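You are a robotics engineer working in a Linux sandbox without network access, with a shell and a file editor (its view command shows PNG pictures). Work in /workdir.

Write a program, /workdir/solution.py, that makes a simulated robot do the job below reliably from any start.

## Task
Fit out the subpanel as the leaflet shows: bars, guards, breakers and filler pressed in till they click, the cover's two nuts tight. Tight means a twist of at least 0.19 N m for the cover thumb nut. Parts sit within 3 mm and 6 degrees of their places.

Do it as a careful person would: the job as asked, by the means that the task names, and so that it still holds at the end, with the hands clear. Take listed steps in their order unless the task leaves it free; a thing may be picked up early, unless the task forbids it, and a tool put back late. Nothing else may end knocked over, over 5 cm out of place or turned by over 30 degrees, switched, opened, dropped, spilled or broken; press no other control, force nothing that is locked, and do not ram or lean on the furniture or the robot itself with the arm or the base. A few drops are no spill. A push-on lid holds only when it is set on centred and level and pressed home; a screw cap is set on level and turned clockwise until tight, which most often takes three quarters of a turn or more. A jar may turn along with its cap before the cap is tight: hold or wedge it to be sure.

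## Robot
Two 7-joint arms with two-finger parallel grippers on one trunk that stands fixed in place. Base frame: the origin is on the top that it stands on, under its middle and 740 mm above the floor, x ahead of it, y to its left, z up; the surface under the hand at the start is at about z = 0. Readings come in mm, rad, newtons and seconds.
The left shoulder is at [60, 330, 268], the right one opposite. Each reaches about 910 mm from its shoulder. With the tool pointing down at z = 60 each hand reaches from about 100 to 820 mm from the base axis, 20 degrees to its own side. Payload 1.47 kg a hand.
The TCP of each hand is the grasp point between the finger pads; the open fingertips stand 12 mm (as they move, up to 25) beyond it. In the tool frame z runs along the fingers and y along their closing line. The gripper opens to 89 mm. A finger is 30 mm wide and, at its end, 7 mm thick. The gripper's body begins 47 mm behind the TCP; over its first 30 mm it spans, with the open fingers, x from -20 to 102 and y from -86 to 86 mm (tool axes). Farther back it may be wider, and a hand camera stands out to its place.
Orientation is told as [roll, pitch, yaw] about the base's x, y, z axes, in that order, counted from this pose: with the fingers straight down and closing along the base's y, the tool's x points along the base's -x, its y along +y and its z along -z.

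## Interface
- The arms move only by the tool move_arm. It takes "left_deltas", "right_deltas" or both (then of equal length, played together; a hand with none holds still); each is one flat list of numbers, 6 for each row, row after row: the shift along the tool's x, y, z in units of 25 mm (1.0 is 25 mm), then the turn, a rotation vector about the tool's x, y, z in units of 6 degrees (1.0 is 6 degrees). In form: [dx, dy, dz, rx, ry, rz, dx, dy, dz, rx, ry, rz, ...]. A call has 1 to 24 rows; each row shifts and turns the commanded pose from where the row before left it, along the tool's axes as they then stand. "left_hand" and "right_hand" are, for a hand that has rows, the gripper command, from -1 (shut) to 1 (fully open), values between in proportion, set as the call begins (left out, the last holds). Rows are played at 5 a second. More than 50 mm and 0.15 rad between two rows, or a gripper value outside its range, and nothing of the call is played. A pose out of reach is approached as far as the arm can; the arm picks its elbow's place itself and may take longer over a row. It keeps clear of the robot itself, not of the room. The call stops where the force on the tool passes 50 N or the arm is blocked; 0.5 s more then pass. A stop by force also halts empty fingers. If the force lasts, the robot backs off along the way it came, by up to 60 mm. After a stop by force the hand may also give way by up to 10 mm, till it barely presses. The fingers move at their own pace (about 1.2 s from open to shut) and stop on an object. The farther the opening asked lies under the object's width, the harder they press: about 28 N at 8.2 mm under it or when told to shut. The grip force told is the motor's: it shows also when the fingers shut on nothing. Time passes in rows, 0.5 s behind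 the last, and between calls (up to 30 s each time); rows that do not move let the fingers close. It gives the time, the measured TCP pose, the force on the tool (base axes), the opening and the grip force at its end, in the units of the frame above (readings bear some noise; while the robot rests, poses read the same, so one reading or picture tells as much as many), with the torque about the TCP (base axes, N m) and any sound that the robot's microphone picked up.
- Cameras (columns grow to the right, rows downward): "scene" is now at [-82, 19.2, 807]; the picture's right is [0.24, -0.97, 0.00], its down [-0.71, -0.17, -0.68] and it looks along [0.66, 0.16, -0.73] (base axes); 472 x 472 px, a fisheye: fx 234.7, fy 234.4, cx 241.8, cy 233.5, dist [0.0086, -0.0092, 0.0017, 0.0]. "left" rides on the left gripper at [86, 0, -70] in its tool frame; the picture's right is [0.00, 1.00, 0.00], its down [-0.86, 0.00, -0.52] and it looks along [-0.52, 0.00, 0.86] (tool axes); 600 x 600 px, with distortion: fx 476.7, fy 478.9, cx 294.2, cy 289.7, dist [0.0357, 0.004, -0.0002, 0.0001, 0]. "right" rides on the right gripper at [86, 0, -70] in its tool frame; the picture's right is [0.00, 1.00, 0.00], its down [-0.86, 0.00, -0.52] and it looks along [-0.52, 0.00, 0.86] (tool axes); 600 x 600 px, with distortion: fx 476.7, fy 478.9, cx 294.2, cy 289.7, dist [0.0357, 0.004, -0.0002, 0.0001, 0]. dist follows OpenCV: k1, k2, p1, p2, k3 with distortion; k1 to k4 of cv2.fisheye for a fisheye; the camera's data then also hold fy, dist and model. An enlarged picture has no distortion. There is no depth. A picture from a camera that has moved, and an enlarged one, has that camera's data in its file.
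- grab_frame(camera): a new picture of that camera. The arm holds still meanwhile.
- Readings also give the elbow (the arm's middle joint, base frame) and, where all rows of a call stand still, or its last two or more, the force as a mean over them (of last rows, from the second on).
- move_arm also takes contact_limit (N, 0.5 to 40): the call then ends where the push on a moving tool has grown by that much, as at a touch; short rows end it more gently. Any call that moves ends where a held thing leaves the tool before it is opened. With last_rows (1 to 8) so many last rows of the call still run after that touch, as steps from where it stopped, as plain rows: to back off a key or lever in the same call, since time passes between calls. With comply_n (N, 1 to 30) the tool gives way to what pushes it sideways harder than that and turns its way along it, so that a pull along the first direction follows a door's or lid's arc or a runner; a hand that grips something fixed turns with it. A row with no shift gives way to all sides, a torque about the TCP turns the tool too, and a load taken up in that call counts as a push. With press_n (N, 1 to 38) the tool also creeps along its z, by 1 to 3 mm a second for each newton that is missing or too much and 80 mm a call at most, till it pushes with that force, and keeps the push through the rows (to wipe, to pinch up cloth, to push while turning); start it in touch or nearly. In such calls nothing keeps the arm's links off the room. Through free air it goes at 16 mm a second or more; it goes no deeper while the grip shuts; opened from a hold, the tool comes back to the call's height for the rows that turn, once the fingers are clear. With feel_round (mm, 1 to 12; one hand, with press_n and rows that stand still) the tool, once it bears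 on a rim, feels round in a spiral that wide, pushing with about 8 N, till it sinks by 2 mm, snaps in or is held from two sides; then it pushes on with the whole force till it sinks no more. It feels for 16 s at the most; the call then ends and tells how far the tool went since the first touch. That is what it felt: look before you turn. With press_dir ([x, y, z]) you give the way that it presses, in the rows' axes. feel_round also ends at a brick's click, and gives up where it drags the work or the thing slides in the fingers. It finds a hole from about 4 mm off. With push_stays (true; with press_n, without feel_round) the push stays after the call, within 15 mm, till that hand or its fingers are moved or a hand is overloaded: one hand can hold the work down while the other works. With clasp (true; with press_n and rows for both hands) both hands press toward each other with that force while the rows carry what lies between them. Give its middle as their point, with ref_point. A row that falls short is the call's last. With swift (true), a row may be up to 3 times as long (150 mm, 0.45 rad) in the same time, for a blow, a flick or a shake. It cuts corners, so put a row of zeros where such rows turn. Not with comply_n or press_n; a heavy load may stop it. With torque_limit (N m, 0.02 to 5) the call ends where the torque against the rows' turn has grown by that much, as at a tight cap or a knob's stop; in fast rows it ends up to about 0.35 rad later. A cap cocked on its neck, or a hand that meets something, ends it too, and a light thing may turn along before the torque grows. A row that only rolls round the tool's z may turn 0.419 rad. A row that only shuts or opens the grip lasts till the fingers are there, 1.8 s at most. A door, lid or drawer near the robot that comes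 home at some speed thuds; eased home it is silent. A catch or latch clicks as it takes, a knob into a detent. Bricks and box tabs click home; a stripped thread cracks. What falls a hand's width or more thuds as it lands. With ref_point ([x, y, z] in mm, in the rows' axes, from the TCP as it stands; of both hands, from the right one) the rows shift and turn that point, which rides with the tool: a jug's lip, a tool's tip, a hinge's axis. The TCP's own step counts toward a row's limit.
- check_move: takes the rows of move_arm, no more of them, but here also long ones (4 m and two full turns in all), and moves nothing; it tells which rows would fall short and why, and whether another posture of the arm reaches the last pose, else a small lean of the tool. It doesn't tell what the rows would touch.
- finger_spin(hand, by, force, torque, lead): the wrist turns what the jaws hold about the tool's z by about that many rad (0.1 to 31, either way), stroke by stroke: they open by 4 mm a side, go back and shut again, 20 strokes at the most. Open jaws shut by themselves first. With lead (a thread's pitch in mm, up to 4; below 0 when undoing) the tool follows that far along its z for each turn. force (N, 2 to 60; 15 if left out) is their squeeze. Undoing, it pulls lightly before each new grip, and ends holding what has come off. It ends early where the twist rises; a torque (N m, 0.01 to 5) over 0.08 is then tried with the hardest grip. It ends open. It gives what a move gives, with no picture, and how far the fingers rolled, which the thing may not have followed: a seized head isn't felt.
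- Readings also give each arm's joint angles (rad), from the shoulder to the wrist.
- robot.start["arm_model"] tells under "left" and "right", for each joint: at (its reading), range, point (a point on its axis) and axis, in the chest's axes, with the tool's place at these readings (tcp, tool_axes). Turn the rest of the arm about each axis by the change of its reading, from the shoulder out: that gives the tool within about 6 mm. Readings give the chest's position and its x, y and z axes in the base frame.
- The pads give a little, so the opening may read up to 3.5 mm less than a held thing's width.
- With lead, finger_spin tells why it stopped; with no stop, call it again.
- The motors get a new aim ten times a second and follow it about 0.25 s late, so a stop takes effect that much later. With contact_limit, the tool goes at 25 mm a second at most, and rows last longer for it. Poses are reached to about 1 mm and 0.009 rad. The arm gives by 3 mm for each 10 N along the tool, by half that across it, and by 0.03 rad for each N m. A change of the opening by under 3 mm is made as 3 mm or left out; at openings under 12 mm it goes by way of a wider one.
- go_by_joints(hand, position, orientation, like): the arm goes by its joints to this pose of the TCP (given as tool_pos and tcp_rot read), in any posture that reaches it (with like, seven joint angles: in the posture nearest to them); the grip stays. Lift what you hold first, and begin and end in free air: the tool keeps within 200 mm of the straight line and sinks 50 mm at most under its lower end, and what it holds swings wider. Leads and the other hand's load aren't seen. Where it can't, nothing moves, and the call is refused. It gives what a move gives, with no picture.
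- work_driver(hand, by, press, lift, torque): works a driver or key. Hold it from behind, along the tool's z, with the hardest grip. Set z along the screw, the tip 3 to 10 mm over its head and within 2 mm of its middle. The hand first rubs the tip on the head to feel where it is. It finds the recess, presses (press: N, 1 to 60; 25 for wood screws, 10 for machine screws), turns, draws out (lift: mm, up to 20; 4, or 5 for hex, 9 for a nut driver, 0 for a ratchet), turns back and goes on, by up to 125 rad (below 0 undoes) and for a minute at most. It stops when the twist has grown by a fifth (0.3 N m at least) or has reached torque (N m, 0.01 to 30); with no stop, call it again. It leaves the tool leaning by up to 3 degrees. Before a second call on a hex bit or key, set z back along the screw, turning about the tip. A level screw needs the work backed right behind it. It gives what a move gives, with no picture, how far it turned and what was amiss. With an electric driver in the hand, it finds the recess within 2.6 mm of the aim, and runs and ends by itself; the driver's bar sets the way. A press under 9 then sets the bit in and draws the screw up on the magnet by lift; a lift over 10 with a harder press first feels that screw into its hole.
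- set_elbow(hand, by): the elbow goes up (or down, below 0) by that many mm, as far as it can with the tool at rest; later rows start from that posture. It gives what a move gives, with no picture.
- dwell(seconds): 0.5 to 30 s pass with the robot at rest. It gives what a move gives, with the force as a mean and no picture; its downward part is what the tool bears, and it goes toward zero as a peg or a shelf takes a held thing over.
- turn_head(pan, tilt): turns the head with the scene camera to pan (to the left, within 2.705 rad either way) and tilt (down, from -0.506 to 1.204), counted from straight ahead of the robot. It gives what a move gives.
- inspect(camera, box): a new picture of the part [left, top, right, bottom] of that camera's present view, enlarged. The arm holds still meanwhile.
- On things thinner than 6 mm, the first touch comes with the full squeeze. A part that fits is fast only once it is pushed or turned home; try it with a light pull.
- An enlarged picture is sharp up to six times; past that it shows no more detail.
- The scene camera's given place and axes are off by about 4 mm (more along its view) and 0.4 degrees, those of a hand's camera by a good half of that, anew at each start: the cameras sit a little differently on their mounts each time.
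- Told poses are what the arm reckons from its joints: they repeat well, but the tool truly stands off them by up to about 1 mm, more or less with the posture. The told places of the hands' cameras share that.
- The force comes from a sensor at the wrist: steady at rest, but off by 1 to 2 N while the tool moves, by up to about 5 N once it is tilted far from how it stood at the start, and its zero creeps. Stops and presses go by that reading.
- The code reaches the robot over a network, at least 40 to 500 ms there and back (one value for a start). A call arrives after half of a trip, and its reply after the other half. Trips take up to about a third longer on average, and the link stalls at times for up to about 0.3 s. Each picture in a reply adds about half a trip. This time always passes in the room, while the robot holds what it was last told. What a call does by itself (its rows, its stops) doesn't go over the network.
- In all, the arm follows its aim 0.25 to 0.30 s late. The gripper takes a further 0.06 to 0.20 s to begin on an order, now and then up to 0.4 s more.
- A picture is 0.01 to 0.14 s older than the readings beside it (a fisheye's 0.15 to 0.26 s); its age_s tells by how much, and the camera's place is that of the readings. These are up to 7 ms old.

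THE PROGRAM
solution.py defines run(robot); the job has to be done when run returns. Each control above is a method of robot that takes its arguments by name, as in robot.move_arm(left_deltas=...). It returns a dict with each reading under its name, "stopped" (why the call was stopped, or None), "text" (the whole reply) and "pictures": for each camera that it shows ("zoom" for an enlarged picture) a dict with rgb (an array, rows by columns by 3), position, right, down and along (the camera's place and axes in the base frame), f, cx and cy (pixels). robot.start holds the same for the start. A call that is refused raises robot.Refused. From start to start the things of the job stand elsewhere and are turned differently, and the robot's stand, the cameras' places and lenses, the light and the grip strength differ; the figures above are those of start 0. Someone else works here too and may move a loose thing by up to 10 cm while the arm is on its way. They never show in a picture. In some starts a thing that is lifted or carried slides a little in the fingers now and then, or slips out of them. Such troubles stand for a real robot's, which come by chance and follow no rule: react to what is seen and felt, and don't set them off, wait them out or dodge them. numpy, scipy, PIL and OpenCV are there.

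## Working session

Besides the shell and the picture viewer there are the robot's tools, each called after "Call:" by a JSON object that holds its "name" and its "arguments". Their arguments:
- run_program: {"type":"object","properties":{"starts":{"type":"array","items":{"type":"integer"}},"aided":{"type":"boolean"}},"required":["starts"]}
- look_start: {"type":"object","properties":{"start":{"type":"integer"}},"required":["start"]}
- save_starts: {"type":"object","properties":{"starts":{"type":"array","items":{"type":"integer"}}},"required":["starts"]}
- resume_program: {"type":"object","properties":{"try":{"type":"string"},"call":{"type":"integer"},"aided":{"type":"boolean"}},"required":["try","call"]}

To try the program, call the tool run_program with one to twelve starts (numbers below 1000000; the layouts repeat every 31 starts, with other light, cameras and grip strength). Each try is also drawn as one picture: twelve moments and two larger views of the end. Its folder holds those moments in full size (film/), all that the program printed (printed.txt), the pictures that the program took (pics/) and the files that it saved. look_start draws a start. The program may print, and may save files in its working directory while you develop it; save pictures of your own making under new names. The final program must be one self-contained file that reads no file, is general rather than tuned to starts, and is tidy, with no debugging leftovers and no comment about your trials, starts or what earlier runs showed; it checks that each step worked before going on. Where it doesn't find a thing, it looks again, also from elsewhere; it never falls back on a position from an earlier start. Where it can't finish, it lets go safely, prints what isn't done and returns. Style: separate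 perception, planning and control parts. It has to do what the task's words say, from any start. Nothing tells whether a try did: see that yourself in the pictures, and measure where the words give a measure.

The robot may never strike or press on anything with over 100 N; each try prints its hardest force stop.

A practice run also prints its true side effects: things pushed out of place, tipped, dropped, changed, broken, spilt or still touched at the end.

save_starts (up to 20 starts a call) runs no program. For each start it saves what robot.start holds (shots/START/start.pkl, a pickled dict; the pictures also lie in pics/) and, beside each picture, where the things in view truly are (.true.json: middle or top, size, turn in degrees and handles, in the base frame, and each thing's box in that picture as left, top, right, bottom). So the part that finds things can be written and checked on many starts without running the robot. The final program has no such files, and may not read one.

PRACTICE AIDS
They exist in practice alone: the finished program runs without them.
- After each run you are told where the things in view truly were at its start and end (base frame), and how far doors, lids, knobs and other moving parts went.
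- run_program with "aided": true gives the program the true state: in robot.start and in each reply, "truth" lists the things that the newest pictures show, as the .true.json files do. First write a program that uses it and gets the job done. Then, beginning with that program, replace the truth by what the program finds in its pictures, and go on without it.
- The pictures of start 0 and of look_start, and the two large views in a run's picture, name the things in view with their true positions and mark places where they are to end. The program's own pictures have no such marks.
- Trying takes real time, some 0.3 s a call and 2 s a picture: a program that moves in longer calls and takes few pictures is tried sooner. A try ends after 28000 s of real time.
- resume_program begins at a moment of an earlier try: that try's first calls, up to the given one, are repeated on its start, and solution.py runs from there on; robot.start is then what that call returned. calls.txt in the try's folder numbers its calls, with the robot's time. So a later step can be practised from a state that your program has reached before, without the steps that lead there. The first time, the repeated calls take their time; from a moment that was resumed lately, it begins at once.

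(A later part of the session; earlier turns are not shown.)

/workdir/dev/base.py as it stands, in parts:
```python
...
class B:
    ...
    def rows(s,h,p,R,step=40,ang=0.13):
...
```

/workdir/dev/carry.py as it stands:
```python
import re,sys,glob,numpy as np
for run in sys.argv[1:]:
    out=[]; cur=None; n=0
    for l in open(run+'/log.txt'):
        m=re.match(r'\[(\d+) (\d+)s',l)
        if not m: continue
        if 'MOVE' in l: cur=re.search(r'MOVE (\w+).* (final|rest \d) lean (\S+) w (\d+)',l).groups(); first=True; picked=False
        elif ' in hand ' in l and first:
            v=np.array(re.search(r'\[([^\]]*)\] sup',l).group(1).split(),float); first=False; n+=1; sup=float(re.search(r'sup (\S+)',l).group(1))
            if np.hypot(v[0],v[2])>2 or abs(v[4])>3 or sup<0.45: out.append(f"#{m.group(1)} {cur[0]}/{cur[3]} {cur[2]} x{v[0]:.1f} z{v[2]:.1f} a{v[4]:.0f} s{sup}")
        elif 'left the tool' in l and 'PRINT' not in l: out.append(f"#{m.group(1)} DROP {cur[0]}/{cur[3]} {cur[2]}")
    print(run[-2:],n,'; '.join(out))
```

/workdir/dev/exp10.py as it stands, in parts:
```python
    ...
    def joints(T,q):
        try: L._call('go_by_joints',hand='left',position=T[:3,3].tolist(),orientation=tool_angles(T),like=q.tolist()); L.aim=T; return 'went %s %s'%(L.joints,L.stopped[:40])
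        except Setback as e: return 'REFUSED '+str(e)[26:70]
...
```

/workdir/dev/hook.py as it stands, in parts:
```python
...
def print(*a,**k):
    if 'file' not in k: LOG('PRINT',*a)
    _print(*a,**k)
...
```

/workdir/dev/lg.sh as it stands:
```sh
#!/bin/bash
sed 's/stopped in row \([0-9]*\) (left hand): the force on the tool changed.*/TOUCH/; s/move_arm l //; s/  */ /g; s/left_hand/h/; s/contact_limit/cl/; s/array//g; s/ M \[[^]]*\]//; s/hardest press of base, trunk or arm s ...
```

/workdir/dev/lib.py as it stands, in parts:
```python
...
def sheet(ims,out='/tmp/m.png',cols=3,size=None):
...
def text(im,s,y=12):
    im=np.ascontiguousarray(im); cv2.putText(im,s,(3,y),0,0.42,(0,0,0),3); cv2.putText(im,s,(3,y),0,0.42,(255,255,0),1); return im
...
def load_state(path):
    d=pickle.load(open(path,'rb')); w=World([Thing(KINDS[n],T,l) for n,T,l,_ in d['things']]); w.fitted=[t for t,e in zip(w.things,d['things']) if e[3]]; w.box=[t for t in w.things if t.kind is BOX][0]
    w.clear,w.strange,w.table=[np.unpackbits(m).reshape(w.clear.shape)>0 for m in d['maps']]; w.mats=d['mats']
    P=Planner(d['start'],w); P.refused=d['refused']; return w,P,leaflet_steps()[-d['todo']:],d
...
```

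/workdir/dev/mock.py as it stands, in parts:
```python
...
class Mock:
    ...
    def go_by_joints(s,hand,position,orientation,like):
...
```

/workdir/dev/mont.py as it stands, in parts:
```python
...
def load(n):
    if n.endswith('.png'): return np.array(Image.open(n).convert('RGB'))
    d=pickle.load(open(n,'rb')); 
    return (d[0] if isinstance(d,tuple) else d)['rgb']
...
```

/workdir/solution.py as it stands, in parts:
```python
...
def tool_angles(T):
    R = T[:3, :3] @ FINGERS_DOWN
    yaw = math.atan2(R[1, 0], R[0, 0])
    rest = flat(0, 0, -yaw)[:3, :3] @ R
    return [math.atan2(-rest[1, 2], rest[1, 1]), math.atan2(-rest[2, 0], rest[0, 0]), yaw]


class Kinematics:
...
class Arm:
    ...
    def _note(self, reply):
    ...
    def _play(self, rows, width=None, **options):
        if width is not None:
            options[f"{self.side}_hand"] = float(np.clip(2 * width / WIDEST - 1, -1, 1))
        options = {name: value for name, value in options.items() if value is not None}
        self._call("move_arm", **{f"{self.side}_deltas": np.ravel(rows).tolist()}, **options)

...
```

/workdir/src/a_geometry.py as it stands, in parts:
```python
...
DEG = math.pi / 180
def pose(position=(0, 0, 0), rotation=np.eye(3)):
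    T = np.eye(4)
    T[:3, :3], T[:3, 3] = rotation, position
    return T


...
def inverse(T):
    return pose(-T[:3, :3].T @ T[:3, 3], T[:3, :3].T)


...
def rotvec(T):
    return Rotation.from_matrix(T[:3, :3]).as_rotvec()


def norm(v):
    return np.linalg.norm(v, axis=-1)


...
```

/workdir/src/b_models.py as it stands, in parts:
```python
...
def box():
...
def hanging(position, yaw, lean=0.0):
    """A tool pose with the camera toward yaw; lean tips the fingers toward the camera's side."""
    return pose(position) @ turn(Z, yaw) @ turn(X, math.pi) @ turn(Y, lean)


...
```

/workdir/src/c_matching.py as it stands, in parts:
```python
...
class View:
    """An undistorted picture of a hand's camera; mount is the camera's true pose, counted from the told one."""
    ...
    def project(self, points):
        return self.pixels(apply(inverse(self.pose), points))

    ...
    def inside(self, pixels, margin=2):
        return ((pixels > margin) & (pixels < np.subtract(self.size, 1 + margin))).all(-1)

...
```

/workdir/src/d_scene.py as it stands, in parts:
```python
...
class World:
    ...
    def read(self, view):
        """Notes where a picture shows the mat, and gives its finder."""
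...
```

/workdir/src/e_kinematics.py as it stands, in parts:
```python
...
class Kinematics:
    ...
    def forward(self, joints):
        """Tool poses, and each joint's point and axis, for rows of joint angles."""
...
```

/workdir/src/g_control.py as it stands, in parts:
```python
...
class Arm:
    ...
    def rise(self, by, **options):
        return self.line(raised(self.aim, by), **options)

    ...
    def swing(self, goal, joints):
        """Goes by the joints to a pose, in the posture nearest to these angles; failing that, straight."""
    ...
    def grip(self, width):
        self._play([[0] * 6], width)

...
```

```bash
cd /workdir; python3 dev/carry.py runs/029_start* runs/028_start* | cut -c1-700; for s in 33 36 38 42 43; do echo $s $(grep MOVE runs/029_start$s/log.txt | sed 's/.*MOVE \([a-z]*\).* w \([0-9]*\).*/\1\/\2/' | tr '\n' ' '); done
```

```text
31 30 #825 filler/32 0>0 x0.5 z0.4 a11 s0.56
33 20 #408 DROP main/9 0>0; #409 DROP main/9 0>0; #843 blue/9 0>0 x-0.8 z-0.7 a9 s0.7
35 29 #191 ground/72 -0>-0 x5.1 z-3.4 a18 s0.83
36 22 #134 neutral/16 -7>83 x2.1 z1.1 a-0 s0.75; #305 DROP main/72 -38>52; #370 blue/72 7>7 x-0.8 z-1.2 a-5 s0.76; #405 DROP blue/72 -38>52; #473 blue/72 52>-38 x2.6 z1.7 a2 s0.78; #511 DROP red/72 -23>67
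37 30 
38 24 #386 guard/22 -22>-22 x0.0 z0.0 a0 s0.0; #513 blue/72 0>0 x0.0 z3.0 a0 s0.75; #574 DROP blue/9 0>0; #613 DROP blue/9 0>0; #735 DROP blue/9 0>0
39 26 #365 blue/72 -23>67 x1.4 z2.0 a0 s0.66
40 30 
41 25 #75 ground/16 -0>90 x-0.3 z-0.5 a-6 s0.27
42 28 #205 guard/22 30>30 x0.7 z0.6 a-7 s0.78; #326 DROP main/9 0>0; #606 blue/72 -23>67 x-3.7 z3.1 a-3 s0.75; #837 ground/72 52>-38 x-0.7 z3.5 a4 s0.85
43 12 #76 DROP ground/16 -7>83; #236 neutral/13 0>0 x1.2 z1.8 a1 s0.75; #366 DROP main/9 0>0; #669 DROP blue/9 0>0
44 7 #149 neutral/16 22>-68 x0.9 z4.0 a-16 s0.78
t0 0 
t1 0 
t2 0 
t3 0 
t4 0 
t5 0 
33 ground/16 ground/13 ground/13 neutral/16 neutral/13 neutral/16 neutral/13 neutral/16 neutral/13 neutral/13 guard/22 guard/22 main/72 main/72 main/9 blue/72 blue/9 blue/9 blue/9 blue/9 blue/9 blue/9
36 neutral/16 neutral/13 guard/22 main/72 main/72 main/9 blue/72 blue/72 blue/72 blue/72 blue/9 blue/72 blue/9 red/72 red/72 red/9 red/72 red/72 red/9 ground/42 ground/42 cover/12 nut/24 nut/24 filler/32
38 ground/16 ground/13 ground/13 neutral/16 neutral/16 neutral/16 neutral/16 neutral/16 neutral/16 neutral/16 guard/22 guard/22 guard/22 main/72 main/9 blue/72 blue/72 blue/72 blue/9 blue/72 blue/9 blue/72 blue/72 blue/72 blue/72 blue/72 blue/9
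42 ground/16 ground/13 ground/13 neutral/16 neutral/13 guard/22 guard/22 guard/22 guard/22 main/72 main/9 blue/72 blue/9 blue/72 blue/9 red/72 red/9 red/72 red/72 red/9 ground/42 ground/72 ground/42 cover/12 nut/24 nut/24 nut/24 nut/24 nut/24 nut/24 nut/24
43 ground/16 ground/13 ground/13 ground/13 neutral/16 neutral/13 neutral/13 guard/22 guard/22 guard/22 main/42 main/9 blue/72 blue/9 blue/9
```

```bash
cd /workdir; for s in 33 38 43; do ls runs/029_start$s/pics | grep zoom.png | wc -l; done; dev/lg.sh 029_start33 | grep -n "" | sed -n '/\[408 /,/\[470 /p' | cut -c1-260 | head -30; ls runs/029_start33/pics | sed -n 1,12p
```

```text
300
1620
147
225:[408 804s 2567] {} p [332.9 86.3 131.6] F [-0.4 -0.2 -0.2] w 0.0 stopped in row 1 : the held thing left the tool
226:[409 805s 2569] {'h': -1.0} p [332.8 86.4 131.4] F [-0.4 -0.2 0. ] w 0.0 stopped in row 1 : the held thing left the tool
227:[409 805s 2569] PRINT main breaker: the part slipped out of the fingers
228:[410 809s 2580] {'h': 1.0} p [332.8 86.4 131.4] F [-0.5 -0.3 -0.1] w 88.8 
229:[412 811s 2586] reviewed [332.8 86.4 131.4] [('nut', 0, ([376.09, 199.59, 7. ]))] [('neutral bar', [396.0, 70.0, 44.0], 0), ('ground bar', [264.0, -25.0, 44.0], 0), ('lug guard', [396.0, -20.0, 48.0], 0), ('lug guard', [396.0, -65.0, 48.0], 0), ('main brea
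230:[412 811s 2586] STEP main breaker
231:[421 832s 2641] MISS [-1.18 1.72 0.48] F [-0.8 0.9 0.1] 
232:[449 907s 2838] MISS [-1.58 -1.32 -0.12] F [-1.4 1.3 0.1] 
233:[450 909s 2842] MISS [-1.19 0.41 1.58] F [-1.1 1. 2.8] 
234:[452 909s 2849] identify -0.17 filler rest 0 [709.15 267.65]
235:[453 909s 2859] identify -0.14 neutral bar rest 1 [674.73 266.38]
236:[454 909s 2869] identify -0.05 neutral bar rest 3 [643.76 265.3 ]
237:[455 909s 2882] identify -0.05 neutral bar rest 3 [616.22 264.42]
238:[456 909s 2895] identify -0.12 filler rest 0 [591.44 263.35]
239:[457 909s 2907] identify 0.05 neutral bar rest 3 [571.95 259.18]
240:[461 936s 2946] identify -0.03 neutral bar rest 1 [576.15 264.61]
241:[462 936s 2955] identify -0.06 neutral bar rest 1 [597.57 264.04]
242:[463 936s 2964] identify -0.06 neutral bar rest 1 [619.61 263.79]
243:[464 936s 2973] identify -0.17 neutral bar rest 1 [640.24 263.25]
244:[465 936s 2981] identify -0.10 neutral bar rest 1 [660.51 262.71]
245:[466 936s 2988] identify -0.26 neutral bar rest 1 [680.74 262.85]
246:[467 936s 2997] identify -0.23 neutral bar rest 1 [700.3 262.32]
247:[468 936s 3006] identify -0.26 neutral bar rest 1 [719.53 261.81]
248:[471 962s 3054] identify 0.18 neutral bar rest 1 [576.48 265.13]
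249:[472 962s 3072] identify 0.13 neutral bar rest 1 [599.28 264.57]
250:[473 962s 3086] identify 0.13 neutral bar rest 1 [621.66 264.02]
251:[474 962s 3101] identify 0.13 neutral bar rest 1 [642.98 263.87]
252:[475 962s 3113] identify 0.12 neutral bar rest 1 [664.55 263.34]
253:[476 962s 3125] identify -0.02 neutral bar rest 1 [684.07 262.89]
254:[477 962s 3136] identify -0.01 neutral bar rest 1 [703.27 262.45]
000_left.json
000_left.png
000_right.json
000_right.png
000_scene.json
000_scene.png
008_zoom.json
008_zoom.png
010_zoom.json
010_zoom.png
016_zoom.json
016_zoom.png
```

```bash
cd /workdir; for s in 33 35 38 43; do grep reviewed runs/029_start$s/log.txt | cut -c1-700 | head -4; done | cut -c1-600; python3 - <<'E'
import sys,glob,json; sys.path.insert(0,'/workdir/dev')
for s,ns in ((33,range(400,440)),(38,range(570,600)),(38,range(730,760)),(43,range(360,390))):
    print(s,[f.split('/')[-1] for n in ns for f in glob.glob(f'/workdir/runs/029_start{s}/pics/{n:03d}_zoom.png')])
E
```

```text
[412 811s 2586]  reviewed [332.8  86.4 131.4] [('nut', 0, array([376.09, 199.59,   7.  ]))] [('neutral bar', [396.0, 70.0, 44.0], 0), ('ground bar', [264.0, -25.0, 44.0], 0), ('lug guard', [396.0, -20.0, 48.0], 0), ('lug guard', [396.0, -65.0, 48.0], 0), ('main breaker', [330.0, 86.0, 56.0], 0), ('cover thumb nut', [376.0, 199.0, 7.0], 0)]
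[782 1758s 5771]  reviewed [322.82 518.04  12.  ] [('red breaker', 1, array([435.31, 484.73,  12.  ])), ('red breaker', 1, array([278.06, 398.27,  12.  ])), ('blue breaker', 1, array([322.37, 518.79,  12.  ])), ('blue breaker', 1, array([424.11, 347.41,  12.  ]))] [('blue-handled breaker', [424.0, 347.0, 12.0], 90), ('red-handled breaker', [277.0, 399.0, 12.0], 90), ('red-handled breaker', [434.0, 484.0, 12.0], 90), ('blue-handled breaker', [321.0, 519.0, 12.0], 90)]
[850 1891s 6143]  reviewed [333.25  48.73 127.63] [('ground fault breaker', 1, array([487.7 ,  -2.36,  12.  ])), ('nut', 0, array([376.3 , 199.54,   7.  ]))] [('neutral bar', [396.0, 70.0, 44.0], 0), ('ground bar', [264.0, -25.0, 44.0], 0), ('lug guard', [396.0, -20.0, 48.0], 0), ('lug guard', [396.0, -65.0, 48.0], 0), ('main breaker', [331.0, 55.0, 58.0], 57), ('ground fault breaker', [487.0, -3.0, 12.0], 90), ('cover thumb nut', [376.0, 199.0, 7.0], 0)]
[877 1944s 6291]  reviewed [333.25  48.73 127.63] [('ground fault breaker', 1, array([487.82,  -2.26,  12.  ])), ('nut', 0, array([376.56, 199.74,   7.  ]))] [('neutral bar', [396.0, 70.0, 44.0], 0), ('ground bar', [264.0, -25.0, 44.0], 0), ('lug guard', [396.0, -20.0, 48.0], 0), ('lug guard', [396.0, -65.0, 48.0], 0), ('main breaker', [328.0, 39.0, 52.0], 89), ('ground fault breaker', [487.0, -3.0, 12.0], 90), ('cover thumb nut', [376.0, 199.0, 7.0], 0)]
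[419 628s 2116]  reviewed [168.96 552.31   9.5 ] [('red breaker', 1, array([ 37.18, 683.98,  12.  ])), ('guard', 0, array([167.79, 551.19,   9.5 ])), ('ground bar', 0, array([213.94, 376.18,  47.24]))] [('neutral bar', [346.0, 470.0, 44.0], 0), ('ground bar', [215.0, 375.0, 46.0], 20), ('lug guard', [168.0, 551.0, 10.0], 0), ('red-handled breaker', [36.0, 684.0, 12.0], 90)]
[431 644s 2163]  reviewed [167.79 551.19   9.5 ] [('red breaker', 1, array([ 37.18, 683.98,  12.  ])), ('guard', 0, array([167.8 , 551.16,   9.5 ])), ('ground bar', 0, array([213.94, 376.18,  47.24]))] [('neutral bar', [346.0, 470.0, 44.0], 0), ('ground bar', [215.0, 375.0, 46.0], 20), ('lug guard', [168.0, 551.0, 10.0], 0), ('red-handled breaker', [36.0, 684.0, 12.0], 90)]
[443 659s 2209]  reviewed [167.8  551.16   9.5 ] [('red breaker', 1, array([ 37.18, 683.98,  12.  ])), ('guard', 0, array([167.88, 551.29,   9.5 ])), ('ground bar', 0, array([213.94, 376.18,  47.24]))] [('neutral bar', [346.0, 470.0, 44.0], 0), ('ground bar', [215.0, 375.0, 46.0], 20), ('lug guard', [168.0, 551.0, 10.0], 0), ('red-handled breaker', [36.0, 684.0, 12.0], 90)]
[455 674s 2253]  reviewed [167.88 551.29   9.5 ] [('red breaker', 1, array([ 37.18, 683.98,  12.  ])), ('guard', 0, array([167.7 , 551.11,   9.5 ])), ('ground bar', 0, array([213.94, 376.18,  47.24]))] [('neutral bar', [346.0, 470.0, 44.0], 0), ('ground bar', [215.0, 375.0, 46.0], 20), ('lug guard', [168.0, 551.0, 10.0], 0), ('red-handled breaker', [36.0, 684.0, 12.0], 90)]
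[167 323s 1119]  reviewed [465.1 440.4  64.2] [('blue breaker', 1, array([420.12, 324.47,  12.  ])), ('main breaker', 1, array([542.81, 346.17,  25.  ])), ('neutral bar', 1, array([332.78, 460.24,   6.5 ]))] [('neutral bar', [331.0, 459.0, 7.0], 90), ('main breaker', [542.0, 347.0, 25.0], 90), ('blue-handled breaker', [420.0, 326.0, 12.0], 90)]
[202 379s 1303]  reviewed [464.3 438.6  61.1] [('blue breaker', 1, array([420.12, 324.47,  12.  ])), ('main breaker', 1, array([540.93, 346.09,  25.  ])), ('neutral bar', 1, array([331.16, 460.44,   6.5 ]))] [('neutral bar', [331.0, 460.0, 7.0], 90), ('main breaker', [542.0, 347.0, 25.0], 90), ('blue-handled breaker', [420.0, 326.0, 12.0], 90)]
[237 434s 1482]  reviewed [463.8 441.8  56.5] [('blue breaker', 1, array([420.12, 324.47,  12.  ])), ('main breaker', 1, array([543.03, 345.51,  25.  ])), ('neutral bar', 1, array([331.59, 461.26,   6.5 ]))] [('neutral bar', [330.0, 461.0, 7.0], 90), ('main breaker', [542.0, 347.0, 25.0], 90), ('blue-handled breaker', [420.0, 326.0, 12.0], 90)]
[303 536s 1821]  reviewed [463.7 441.3  59.8] [('blue breaker', 1, array([420.12, 324.47,  12.  ])), ('main breaker', 1, array([541.5 , 346.16,  25.  ])), ('neutral bar', 1, array([328.35, 463.79,   6.5 ]))] [('neutral bar', [329.0, 463.0, 7.0], 90), ('main breaker', [542.0, 347.0, 25.0], 90), ('blue-handled breaker', [420.0, 326.0, 12.0], 90)]
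[82 222s 755]  reviewed [417.  754.2 105.4] [('blue breaker', 1, array([398.28, 592.67,  12.  ])), ('blue breaker', 1, array([524.67, 696.02,  12.  ])), ('red breaker', 1, array([359.42, 709.36,  12.  ])), ('ground bar', 3, array([492.79, 771.2 ,   8.45]))] [('ground bar', [492.0, 772.0, 8.0], 180), ('blue-handled breaker', [524.0, 697.0, 12.0], 90), ('red-handled breaker', [360.0, 709.0, 12.0], 90), ('blue-handled breaker', [399.0, 593.0, 12.0], 90)]
[370 836s 2635]  reviewed [378.8 360.6 244.7] [] []
[650 1593s 5186]  reviewed [331.97 298.36 127.63] [('nut', 0, array([475.79, 279.09,   7.  ]))] [('neutral bar', [396.0, 320.0, 44.0], 0), ('ground bar', [264.0, 225.0, 44.0], 0), ('lug guard', [396.0, 230.0, 48.0], 0), ('lug guard', [396.0, 185.0, 48.0], 0), ('main breaker', [282.0, 292.0, 56.0], 157), ('cover thumb nut', [475.0, 280.0, 7.0], 0)]
33 ['401_zoom.png', '412_zoom.png', '423_zoom.png', '432_zoom.png']
38 ['574_zoom.png', '583_zoom.png', '594_zoom.png']
38 ['738_zoom.png', '747_zoom.png', '759_zoom.png']
43 ['360_zoom.png', '386_zoom.png']
```

```bash
cd /workdir; export OMP_NUM_THREADS=1 OPENBLAS_NUM_THREADS=1; cat > /tmp/t2.py <<'E'
import sys; sys.path.insert(0,'/workdir/dev')
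exec(open('/workdir/dev/lib.py').read())
def box_views(s,lo,hi):
    run=f'/workdir/runs/029_start{s}'; w=load_state(sorted(glob.glob(run+'/s0*.pkl'))[0])[0]; out=[]
    for f in sorted(glob.glob(run+'/pics/*_zoom.json'),key=lambda f:int(os.path.basename(f).split('_')[0])):
        n=int(os.path.basename(f).split('_')[0])
        if lo<=n<=hi:
            j=json.load(open(f)); j['rgb']=np.zeros((600,600,3),'u1'); v=View(j)
            if v.f<520 and v.inside(v.project(w.box.middle),120) and v.pose[2,3]>250: out.append((n,f[:-5]+'.png'))
    return out
ims=[]
for s,lo,hi,k in ((33,10,30,1),(33,840,900,2),(38,572,600,1),(38,730,800,1),(43,366,700,2),(35,900,2000,2)):
    b=box_views(s,lo,hi); print(s,[n for n,_ in b])
    for n,f in (b[:k] if s!=35 else b[-k:]): ims.append(text(cv2.imread(f)[...,::-1],f'{s}/{n}'))
sheet(ims,cols=3,size=520)
E
python3 /tmp/t2.py
```

```text
33 [18, 30]
33 []
38 []
38 [794, 800]
43 [417, 436, 452, 454, 469, 488, 490, 510, 529, 531, 546, 564, 566, 581, 600, 602, 616, 635, 637, 652]
35 [997, 1024, 1037, 1050, 1064, 1075]
```

View /tmp/m.png

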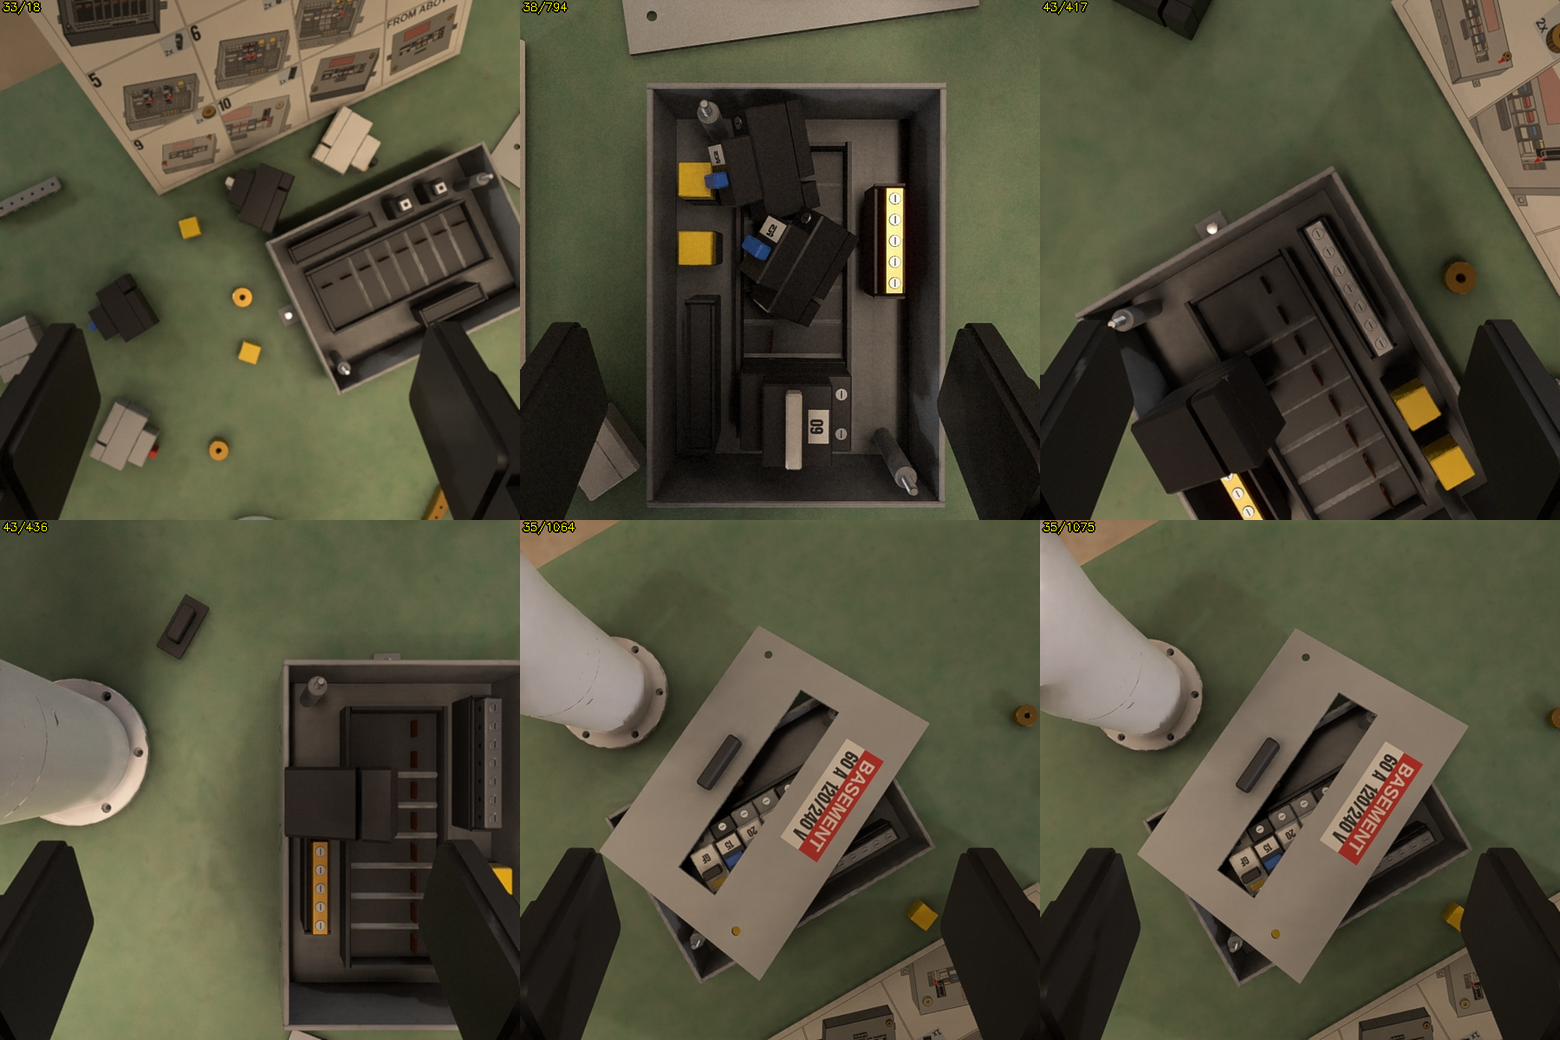

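```bash
cd /workdir; export OMP_NUM_THREADS=1 OPENBLAS_NUM_THREADS=1; cat > /tmp/t3.py <<'E'
import sys; sys.path.insert(0,'/workdir/dev')
exec(open('/workdir/dev/lib.py').read())
w,P,_,d=load_state('/workdir/states/L3.pkl')
R=pickle.load(open('/tmp/ref.pkl','rb'))
for i,(s,n,side,like,cur) in enumerate(R):
    K=P.arms[side]; T=K.forward(np.array([cur,like]))[0]
    if like[5]*cur[5]>0 or i%6==0: print(i,s,n,side[0],cur,like,T[0,:3,3].round(),T[1,:3,3].round(),'rot %.0f'%(norm(rotvec(inverse(T[0])@T[1]))/DEG))
E
python3 /tmp/t3.py | cut -c1-190 | head -75
```

```text
0 31 253 l [-0.71 -0.17 -0.2   2.5   0.79  0.41 -2.39] [-0.23 -0.41 -0.52  2.68  1.9  -0.4  -1.96] [371. 691. 194.] [237. 672. 180.] rot 92
5 31 552 l [-1.62  0.6  -0.    1.82  0.89  1.62 -2.55] [-1.21  0.26 -0.07  2.03  0.41  1.08  0.84] [234. 756. 122.] [261. 753. 123.] rot 169
6 33 184 l [ 0.07  0.11 -0.01  2.74  0.08 -0.76 -0.02] [-0.23  0.03  0.09  2.18  0.01  0.56 -0.87] [569. 318. 191.] [598. 405. 215.] rot 58
12 35 140 l [ 0.59 -0.62 -0.56  2.69  2.77 -1.02 -1.26] [-0.84 -0.45  0.44  2.65  0.48  0.03  0.57] [217. 375. 169.] [485. 557. 305.] rot 51
18 35 261 l [ 0.63  0.    0.    2.    0.    1.   -0.17] [ 2.39 -0.73 -1.35  1.67  2.27 -0.78 -2.79] [469.  32. 255.] [543.  51. 362.] rot 42
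24 35 528 l [-1.12  0.21 -0.02  2.28  1.08  1.12 -2.4 ] [-0.85 -0.03 -0.06  2.52  1.21  0.52  1.22] [386. 640. 123.] [378. 652. 125.] rot 158
25 35 548 l [-1.13  0.33 -0.01  2.09  0.89  1.3  -2.45] [-0.81 -0.03 -0.1   2.52  1.22  0.52  1.21] [388. 640. 127.] [379. 652. 125.] rot 147
26 35 568 l [-1.08  0.09 -0.01  2.45  1.31  0.93 -2.38] [-0.83 -0.03 -0.08  2.52  1.22  0.52  1.21] [386. 636. 122.] [379. 653. 125.] rot 168
27 35 588 l [-1.11  0.46 -0.01  1.88  0.73  1.46 -2.5 ] [-0.86 -0.03 -0.04  2.52  1.21  0.52  1.21] [389. 647. 125.] [382. 649. 125.] rot 138
29 35 930 l [ 0.49 -0.58 -0.58  2.42  2.82 -1.24  1.68] [-0.29 -0.42  0.24  2.49  0.93 -0.1   2.79] [237. 411. 248.] [559. 433. 401.] rot 83
30 36 386 l [-1.03  0.51 -0.01  1.83  0.78  1.43 -2.46] [-0.72  0.02 -0.02  2.48  1.3   0.44  1.24] [431. 637. 119.] [431. 621. 121.] rot 139
32 36 765 l [-1.19 -0.39  0.76  2.6  -2.79 -0.86  2.43] [ 0.15 -0.37 -0.58  2.77 -0.7  -0.01  1.05] [260. 376. 139.] [489. 441. 206.] rot 62
33 37 95 l [-0.81  0.53  0.03  1.73 -0.79  1.05 -1.11] [-0.84  0.2  -0.08  2.21 -2.    0.33  2.28] [380. 822. 119.] [400. 790. 152.] rot 139
36 37 149 l [ 0.29 -0.31 -0.51  2.56  2.23 -0.49  1.77] [-0.42  0.12 -0.23  2.09  1.07  0.27  1.54] [372. 528. 173.] [548. 708. 261.] rot 71
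39 37 179 l [ 0.25 -0.32 -0.51  2.54  2.23 -0.52 -1.42] [-0.63 -0.22  0.18  2.59  1.1  -0.14 -0.69] [364. 545. 183.] [448. 629. 243.] rot 26
41 37 407 l [-1.27  0.72  0.01  1.59  1.14  1.82 -2.39] [-0.73 -0.11 -0.07  2.35  0.15  0.87  1.75] [428. 711. 193.] [369. 617. 170.] rot 169
42 37 475 l [-1.27  0.41 -0.    2.15  1.37  1.23 -2.52] [-0.87  0.26 -0.04  2.01  0.06  1.27  0.1 ] [393. 717. 120.] [323. 649. 120.] rot 112
47 38 90 l [-0.28  0.81 -0.    1.41  0.99  1.46 -2.27] [-0.05  0.33 -0.04  1.93  0.63  1.04  1.11] [664. 298. 121.] [583. 274. 139.] rot 179
48 38 529 l [-0.53  1.04  0.01  1.06  0.95  1.78 -2.28] [-0.07 -0.15 -0.1   2.55  0.5   0.87  1.06] [649. 428. 126.] [420. 321. 123.] rot 179
49 38 549 l [-0.54  0.8   0.    1.49  1.1   1.51 -2.33] [-0.07 -0.15 -0.11  2.55  0.49  0.87  1.06] [644. 429. 125.] [419. 326. 123.] rot 170
50 38 590 l [-0.28  0.5  -0.    2.01  1.52  1.11 -2.45] [ 0.03  0.46 -0.05  1.81  0.54  0.75  1.71] [639. 302. 120.] [666. 284. 121.] rot 180
51 38 629 l [-0.34  0.45 -0.01  2.02  1.17  1.23 -2.41] [ 0.12  0.16 -0.07  2.29  0.91  0.48  1.58] [577. 316. 117.] [574. 269. 120.] rot 161
52 38 649 l [-0.3   0.31 -0.01  2.22  1.42  1.03 -2.44] [ 0.12  0.16 -0.07  2.29  0.91  0.48  1.58] [577. 317. 122.] [574. 269. 120.] rot 171
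53 38 669 l [-0.35  0.6  -0.    1.77  0.97  1.43 -2.41] [ 0.12  0.17 -0.07  2.28  0.91  0.48  1.58] [582. 315. 118.] [577. 268. 119.] rot 151
54 38 689 l [-0.33  0.76  0.    1.47  0.81  1.64 -2.43] [ 0.13  0.16 -0.07  2.28  0.91  0.48  1.58] [591. 319. 122.] [578. 263. 124.] rot 141
56 38 967 r [-1.26 -0.9   0.51  2.52  0.15  1.96  2.66] [-0.04  0.16  0.    1.75 -0.18  1.13  1.09] [ 165. -395.  275.] [ 607. -386.  273.] rot 150
57 38 1041 r [-0.21 -0.92  0.5   2.53  0.15  1.97  2.65] [-0.28 -0.36  0.01  2.34  0.06  1.15  1.81] [ 164. -274.  275.] [ 420. -418.  250.] rot 45
58 38 1245 r [-1.25 -0.91  0.5   2.52  0.15  1.97  2.66] [-1.54  0.1  -0.04  1.49  0.01  1.56 -0.  ] [ 164. -393.  277.] [  59. -829.  378.] rot 122
59 38 1316 r [-0.19 -0.92  0.5   2.52  0.16  1.97  2.68] [ 0.07  0.37  0.    1.49 -0.02  1.09  0.07] [ 165. -268.  277.] [ 686. -290.  271.] rot 151
60 38 1438 r [ 1.79 -0.9   0.53  2.51  0.13  1.93  2.59] [ 0.61 -1.18 -0.18  1.92  0.9   1.89  1.68] [ -41. -246.  276.] [  22. -189.  649.] rot 86
61 38 1587 r [-0.21 -0.92  0.5   2.53  0.15  1.97  2.65] [-0.87 -0.41  0.23  2.    0.07  1.76  1.33] [ 164. -274.  275.] [ 314. -492.  367.] rot 47
62 38 1783 r [-1.33 -0.91  0.52  2.52  0.13  1.94  2.59] [-1.5   0.1  -0.07  1.49  0.01  1.56 -0.01] [ 159. -409.  275.] [  64. -829.  378.] rot 123
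63 38 1818 r [-0.2  -0.91  0.5   2.52  0.15  1.97  2.66] [-0.09  0.   -0.05  2.    0.    1.    1.81] [ 166. -271.  277.] [ 561. -401.  255.] rot 52
64 38 2070 r [-1.25 -0.91  0.51  2.52  0.16  1.96  2.67] [-0.05  0.16  0.01  1.75 -0.18  1.13  1.08] [ 167. -393.  275.] [ 607. -386.  273.] rot 150
65 38 2626 r [-1.26 -0.9   0.51  2.52  0.15  1.96  2.66] [-0.07  0.17  0.03  1.74 -0.19  1.14  1.09] [ 165. -395.  275.] [ 608. -389.  271.] rot 150
66 39 461 l [-0.53  0.45 -0.    2.09  1.33  1.26 -2.5 ] [-0.19  0.33 -0.05  1.95  0.49  0.97  1.14] [574. 392. 120.] [579. 380. 123.] rot 163
70 40 485 l [-0.6   0.65 -0.01  1.94 -1.41  1.66  2.6 ] [-0.73 -0.54 -0.07  2.82 -0.04  0.86 -2.59] [293. 797. 153.] [257. 530. 135.] rot 139
72 40 773 l [ 0.43  0.04  0.    2.36 -0.    0.74 -0.09] [ 2.5  -0.78 -1.62  1.96  2.21 -0.84 -2.43] [450. 151. 112.] [477.  97. 166.] rot 25
74 41 107 l [ 0.03 -0.55 -1.65  2.84  2.29  0.87  2.96] [-0.67 -0.47 -0.83  2.8   1.2   0.89  1.84] [235. 713. 144.] [268. 627. 194.] rot 136
75 41 305 l [-1.48  0.52 -0.    1.96  0.99  1.51 -2.55] [-1.16  0.36 -0.05  1.85  0.2   1.28  0.38] [299. 724. 120.] [263. 749. 126.] rot 143
76 41 354 l [-1.01  0.97  0.    1.21  1.12  1.52 -2.21] [-0.99  0.54 -0.06  1.69  0.53  0.8   1.7 ] [569. 729. 120.] [427. 842. 119.] rot 150
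78 41 429 l [-1.47  0.67  0.01  1.9   1.21  1.79 -2.61] [ 0.55 -0.55 -1.89  2.54 -0.56 -0.36  1.49] [345. 710. 154.] [293. 816. 189.] rot 137
81 42 433 l [ 2.84 -1.7  -0.22  2.33 -0.61  0.75  0.05] [ 1.59 -0.47 -0.11  1.58 -0.17  1.21 -1.09] [ 55. 157. 713.] [147. -83. 662.] rot 87
82 42 509 l [ 2.81 -1.69 -0.22  2.33 -0.6   0.74  0.02] [ 1.58 -0.46 -0.12  1.56 -0.17  1.22 -1.11] [ 55. 158. 714.] [157. -82. 665.] rot 86
83 42 696 l [-0.57 -0.25  0.    2.76  1.27  0.49  1.19] [-0.71  0.01 -0.    2.55  1.8   0.62 -2.4 ] [406. 496. 121.] [460. 569. 122.] rot 173
84 42 744 l [-1.17  0.84  0.    1.4   0.85  1.76 -2.45] [-0.8  -0.03 -0.22  2.43  0.56  0.8   1.22] [428. 703. 122.] [330. 642. 124.] rot 158
85 42 897 l [ 1.04 -0.73 -0.47  2.81  2.78 -1.04 -1.84] [ 0.86 -0.77 -0.36  2.85  1.95 -0.47 -1.65] [185. 305. 158.] [398. 293. 216.] rot 51
90 42 1002 l [ 0.25 -0.34 -0.44  2.64  1.71 -0.25  1.74] [-0.29 -0.29 -0.08  2.68  0.56  0.41  1.65] [443. 521. 200.] [453. 462. 162.] rot 72
91 42 1005 l [ 0.43 -0.36 -0.56  2.62  2.1  -0.47  1.77] [-0.14 -0.34 -0.08  2.75  1.29 -0.14  2.22] [387. 503. 169.] [445. 520. 202.] rot 24
94 42 1034 l [ 0.44 -0.36 -0.57  2.62  2.09 -0.47 -1.37] [-0.12 -0.35 -0.12  2.77  1.16 -0.13 -0.81] [387. 503. 169.] [447. 520. 202.] rot 24
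96 44 167 l [ 0.16 -0.2  -0.    2.13  0.57  0.48  0.21] [ 1.23 -0.04 -0.23  2.34  1.51 -0.38 -1.22] [614. 215. 391.] [469.  -7. 264.] rot 57
```

```bash
cd /workdir; export OMP_NUM_THREADS=1 OPENBLAS_NUM_THREADS=1; cat dev/build.py; cat > dev/exp11.py <<'E'
CASES=[([-0.71,-0.17,-0.2,2.5,0.79,0.41,-2.39],[-0.23,-0.41,-0.52,2.68,1.9,-0.4,-1.96]),
 ([-1.21,0.26,-0.07,2.03,0.41,1.08,0.84],[-1.62,0.6,0,1.82,0.89,1.62,-2.55]),
 ([-0.23,0.03,0.09,2.18,0.01,0.56,-0.87],[0.07,0.11,-0.01,2.74,0.08,-0.76,-0.02]),
 ([-0.85,-0.03,-0.06,2.52,1.21,0.52,1.22],[-1.12,0.21,-0.02,2.28,1.08,1.12,-2.4]),
 ([-0.42,0.12,-0.23,2.09,1.07,0.27,1.54],[0.29,-0.31,-0.51,2.56,2.23,-0.49,1.77]),
 ([0.12,0.16,-0.07,2.29,0.91,0.48,1.58],[-0.34,0.45,-0.01,2.02,1.17,1.23,-2.41])]
def run(robot):
    K=Kinematics(robot.start,'left'); arm=Arm(robot,'left'); home=arm.joints.copy()
    def go(q,tag):
        T=K.forward(q)[0][0]
        try:
            r=robot.go_by_joints(hand='left',position=T[:3,3].tolist(),orientation=tool_angles(T),like=list(map(float,q))); arm._note(r); arm.aim=arm.tool
            print(tag,'ok',q,'got',arm.joints,'d %.2f'%np.abs(arm.joints-q).max(),r['stopped'] or '',r['clock']); return True
        except robot.Refused as e: print(tag,'REFUSED',q,'from',arm.joints,str(e)[:60]); return False
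    def walk(q,n,tag):
        a=arm.joints.copy()
        return all(go(a+(q-a)*k/n,f'{tag} {k}/{n}') for k in range(1,n+1))
    for i,(a,b) in enumerate(CASES):
        a,b=np.array(a),np.array(b); off=-1.9-a[0]; a[0]+=off; b[0]+=off
        if not (walk(a,1,f'{i} to start') or walk(a,3,f'{i} to start')): continue
        if not walk(b,1,f'{i} direct') and not walk(b,2,f'{i} two') and not walk(b,5,f'{i} five'):
            q0=arm.joints.copy(); rows=[]; T=arm.aim
            for q in np.linspace(q0,b,21)[1:]:
                G=K.forward(q)[0][0]; d=inverse(T)@G; rows.append([*(d[:3,3]/25),*(rotvec(d)/6/DEG)]); T=G
            try:
                for k in range(0,20,5): arm._play(rows[k:k+5]); print(i,'rows',arm.joints,'wanted',np.linspace(q0,b,21)[k+5],arm.stopped)
            except Setback as e: print(e)
            arm.aim=arm.tool
        if not (walk(a,1,f'{i} back') or walk(a,5,f'{i} back')): go(home,'home')
E
python3 dev/build.py dev dev/exp11.py; tail -5 solution.py
```

```text
"""build.py [final | dev [state.pkl] [extra.py]]"""
import sys,glob,zlib,base64,ast
s=''.join(open(f).read() for f in sorted(glob.glob('/workdir/src/*.py')))
if sys.argv[1]!='final':
    s+=open('/workdir/dev/hook.py').read()
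    for a in sys.argv[2:]:
        s+='\nRESUME=%r\n'%base64.b64encode(zlib.compress(open(a,'rb').read())).decode() if a.endswith('.pkl') else open(a).read()
ast.parse(s); open('/workdir/solution.py','w').write(s)
            try:
                for k in range(0,20,5): arm._play(rows[k:k+5]); print(i,'rows',arm.joints,'wanted',np.linspace(q0,b,21)[k+5],arm.stopped)
            except Setback as e: print(e)
            arm.aim=arm.tool
        if not (walk(a,1,f'{i} back') or walk(a,5,f'{i} back')): go(home,'home')
```

Call:
{"name": "run_program", "arguments": {"starts": [19]}}

```text
start 19: the program ran to its end; ended at 61 s after 18 calls; force stops 0; side effects: none; picture: runs/030_start19/film.png
truly, at the start (base frame, mm): subpanel cover middle [294.0, -475.0, 11.0], turned 86.0 degrees; neutral bar middle [413.0, 351.0, 7.0], turned -163.0 degrees; ground bar middle [361.0, 69.0, 7.0], turned -85.0 degrees; lug guard middle [211.0, 299.0, 10.0], turned 33.0 degrees; lug guard middle [201.0, -142.0, 10.0], turned 159.0 degrees; main breaker middle [366.0, 257.0, 25.0], turned -35.0 degrees; blue-handled breaker middle [191.0, 99.0, 12.0], turned -157.0 degrees; red-handled breaker middle [435.0, 142.0, 12.0], turned 20.0 degrees; red-handled breaker middle [435.0, 38.0, 12.0], turned -102.0 degrees; blue-handled breaker middle [545.0, 173.0, 12.0], turned -163.0 degrees; ground fault breaker middle [121.0, 208.0, 12.0], turned -133.0 degrees; filler plate middle [278.0, 317.0, 9.0], turned -9.0 degrees; cover thumb nut middle [289.0, 105.0, 7.0], turned -114.0 degrees; cover thumb nut middle [545.0, 282.0, 7.0], turned 64.0 degrees; subpanel leaflet middle [618.0, -96.0, 133.0], turned -89.0 degrees
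truly, at the end (base frame, mm): subpanel cover middle [294.0, -475.0, 11.0], turned 86.0 degrees; neutral bar middle [413.0, 351.0, 7.0], turned -163.0 degrees; ground bar middle [361.0, 69.0, 7.0], turned -85.0 degrees; lug guard middle [211.0, 299.0, 10.0], turned 33.0 degrees; lug guard middle [201.0, -142.0, 10.0], turned 159.0 degrees; main breaker middle [366.0, 257.0, 25.0], turned -35.0 degrees; blue-handled breaker middle [191.0, 99.0, 12.0], turned -157.0 degrees; red-handled breaker middle [435.0, 142.0, 12.0], turned 20.0 degrees; red-handled breaker middle [435.0, 38.0, 12.0], turned -102.0 degrees; blue-handled breaker middle [545.0, 173.0, 12.0], turned -163.0 degrees; ground fault breaker middle [121.0, 208.0, 12.0], turned -133.0 degrees; filler plate middle [278.0, 317.0, 9.0], turned -9.0 degrees; cover thumb nut middle [289.0, 105.0, 7.0], turned -114.0 degrees; cover thumb nut middle [545.0, 282.0, 7.0], turned 64.0 degrees; subpanel leaflet middle [618.0, -96.0, 133.0], turned -89.0 degrees
0 to start 1/1 ok [-1.9  -0.17 -0.2   2.5   0.79  0.41 -2.39] got [-1.83 -0.17 -0.27  2.5   0.77  0.4  -2.38] d 0.07  4.2
0 direct 1/1 ok [-1.42 -0.41 -0.52  2.68  1.9  -0.4  -1.96] got [-1.37 -0.43 -0.56  2.69  1.86 -0.42 -1.92] d 0.05  6.3
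0 back 1/1 ok [-1.9  -0.17 -0.2   2.5   0.79  0.41 -2.39] got [-1.83 -0.17 -0.27  2.5   0.77  0.4  -2.37] d 0.07  8.3
1 to start 1/1 ok [-1.9   0.26 -0.07  2.03  0.41  1.08  0.84] got [-1.87  0.26 -0.1   2.03  0.42  1.09  0.83] d 0.03  12.7
1 direct 1/1 ok [-2.31  0.6   0.    1.82  0.89  1.62 -2.55] got [-2.3   0.6  -0.01  1.82  0.89  1.62 -2.56] d 0.01  17.3
1 back 1/1 ok [-1.9   0.26 -0.07  2.03  0.41  1.08  0.84] got [-1.85  0.26 -0.12  2.03  0.42  1.08  0.84] d 0.04  21.9
2 to start 1/1 ok [-1.9   0.03  0.09  2.18  0.01  0.56 -0.87] got [-1.77  0.03 -0.04  2.18  0.01  0.56 -0.87] d 0.13  24.7
2 direct 1/1 ok [-1.6   0.11 -0.01  2.74  0.08 -0.76 -0.02] got [-1.66  0.11  0.06  2.74  0.09 -0.76 -0.03] d 0.07  27.0
2 back 1/1 ok [-1.9   0.03  0.09  2.18  0.01  0.56 -0.87] got [-1.77  0.03 -0.04  2.18  0.02  0.56 -0.88] d 0.13  29.3
3 to start 1/1 ok [-1.9  -0.03 -0.06  2.52  1.21  0.52  1.22] got [-1.74 -0.03 -0.22  2.52  1.2   0.52  1.23] d 0.16  32.5
3 direct 1/1 ok [-2.17  0.21 -0.02  2.28  1.08  1.12 -2.4 ] got [-2.06  0.21 -0.14  2.28  1.1   1.14 -2.41] d 0.12  37.3
3 back 1/1 ok [-1.9  -0.03 -0.06  2.52  1.21  0.52  1.22] got [-1.82 -0.03 -0.14  2.52  1.22  0.52  1.22] d 0.08  42.2
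4 to start 1/1 ok [-1.9   0.12 -0.23  2.09  1.07  0.27  1.54] got [-1.84  0.12 -0.29  2.09  1.06  0.28  1.55] d 0.06  43.5
4 direct 1/1 ok [-1.19 -0.31 -0.51  2.56  2.23 -0.49  1.77] got [-1.19 -0.31 -0.51  2.56  2.22 -0.48  1.78] d 0.01  45.8
4 back 1/1 ok [-1.9   0.12 -0.23  2.09  1.07  0.27  1.54] got [-1.85  0.12 -0.28  2.09  1.07  0.27  1.54] d 0.05  47.9
5 to start 1/1 ok [-1.9   0.16 -0.07  2.29  0.91  0.48  1.58] got [-1.84  0.16 -0.13  2.29  0.93  0.48  1.57] d 0.06  49.8
5 direct 1/1 ok [-2.36  0.45 -0.01  2.02  1.17  1.23 -2.41] got [-2.35  0.45 -0.02  2.01  1.17  1.24 -2.4 ] d 0.01  55.9
5 back 1/1 ok [-1.9   0.16 -0.07  2.29  0.91  0.48  1.58] got [-1.84  0.16 -0.13  2.29  0.92  0.49  1.57] d 0.06  61.2
```

```bash
cd /workdir; export OMP_NUM_THREADS=1 OPENBLAS_NUM_THREADS=1; python3 - <<'E'
import pickle,re
R=pickle.load(open('/tmp/ref.pkl','rb'))
C=[(list(map(float,cur)),list(map(float,like))) for s,n,side,like,cur in R if s=='35' and n in('110','181','316','528','548','286')]
print(C)
t=open('/workdir/dev/exp11.py').read()
t='CASES=%r\n'%C+t[t.index('def run'):].replace('off=-1.9-a[0]','off=0').replace("    for i,(a,b)","    arm.grip(13); other=Arm(robot,'right'); other.rise(130); other.swing(hanging((60,-830,380),-math.pi/2),np.array([-1.54,0.1,0,1.49,0,1.56,0]))\n    for i,(a,b)")
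open('/workdir/dev/exp11.py','w').write(t)
E
python3 dev/build.py dev dev/exp11.py
```

```text
[([0.26, -0.26, -0.44, 2.26, 2.13, -0.46, 1.98], [-0.29, 0.33, -0.25, 1.56, 1.09, 0.46, 2.13]), ([0.7, -0.21, -0.21, 2.21, 0.74, 0.42, -1.41], [0.82, -0.55, -0.56, 2.56, 1.95, -0.54, -2.18]), ([0.51, -0.1, -0.13, 2.3, 0.49, 0.52, -0.98], [0.67, -0.42, -0.43, 2.52, 1.62, -0.29, -1.85]), ([0.62, -0.44, -0.4, 2.5, 1.98, -0.44, -0.94], [0.64, -0.15, -0.12, 2.17, 0.69, 0.5, -0.42]), ([-1.12, 0.21, -0.02, 2.28, 1.08, 1.12, -2.4], [-0.85, -0.03, -0.06, 2.52, 1.21, 0.52, 1.22]), ([-1.13, 0.33, -0.01, 2.09, 0.89, 1.3, -2.45], [-0.81, -0.03, -0.1, 2.52, 1.22, 0.52, 1.21])]
```

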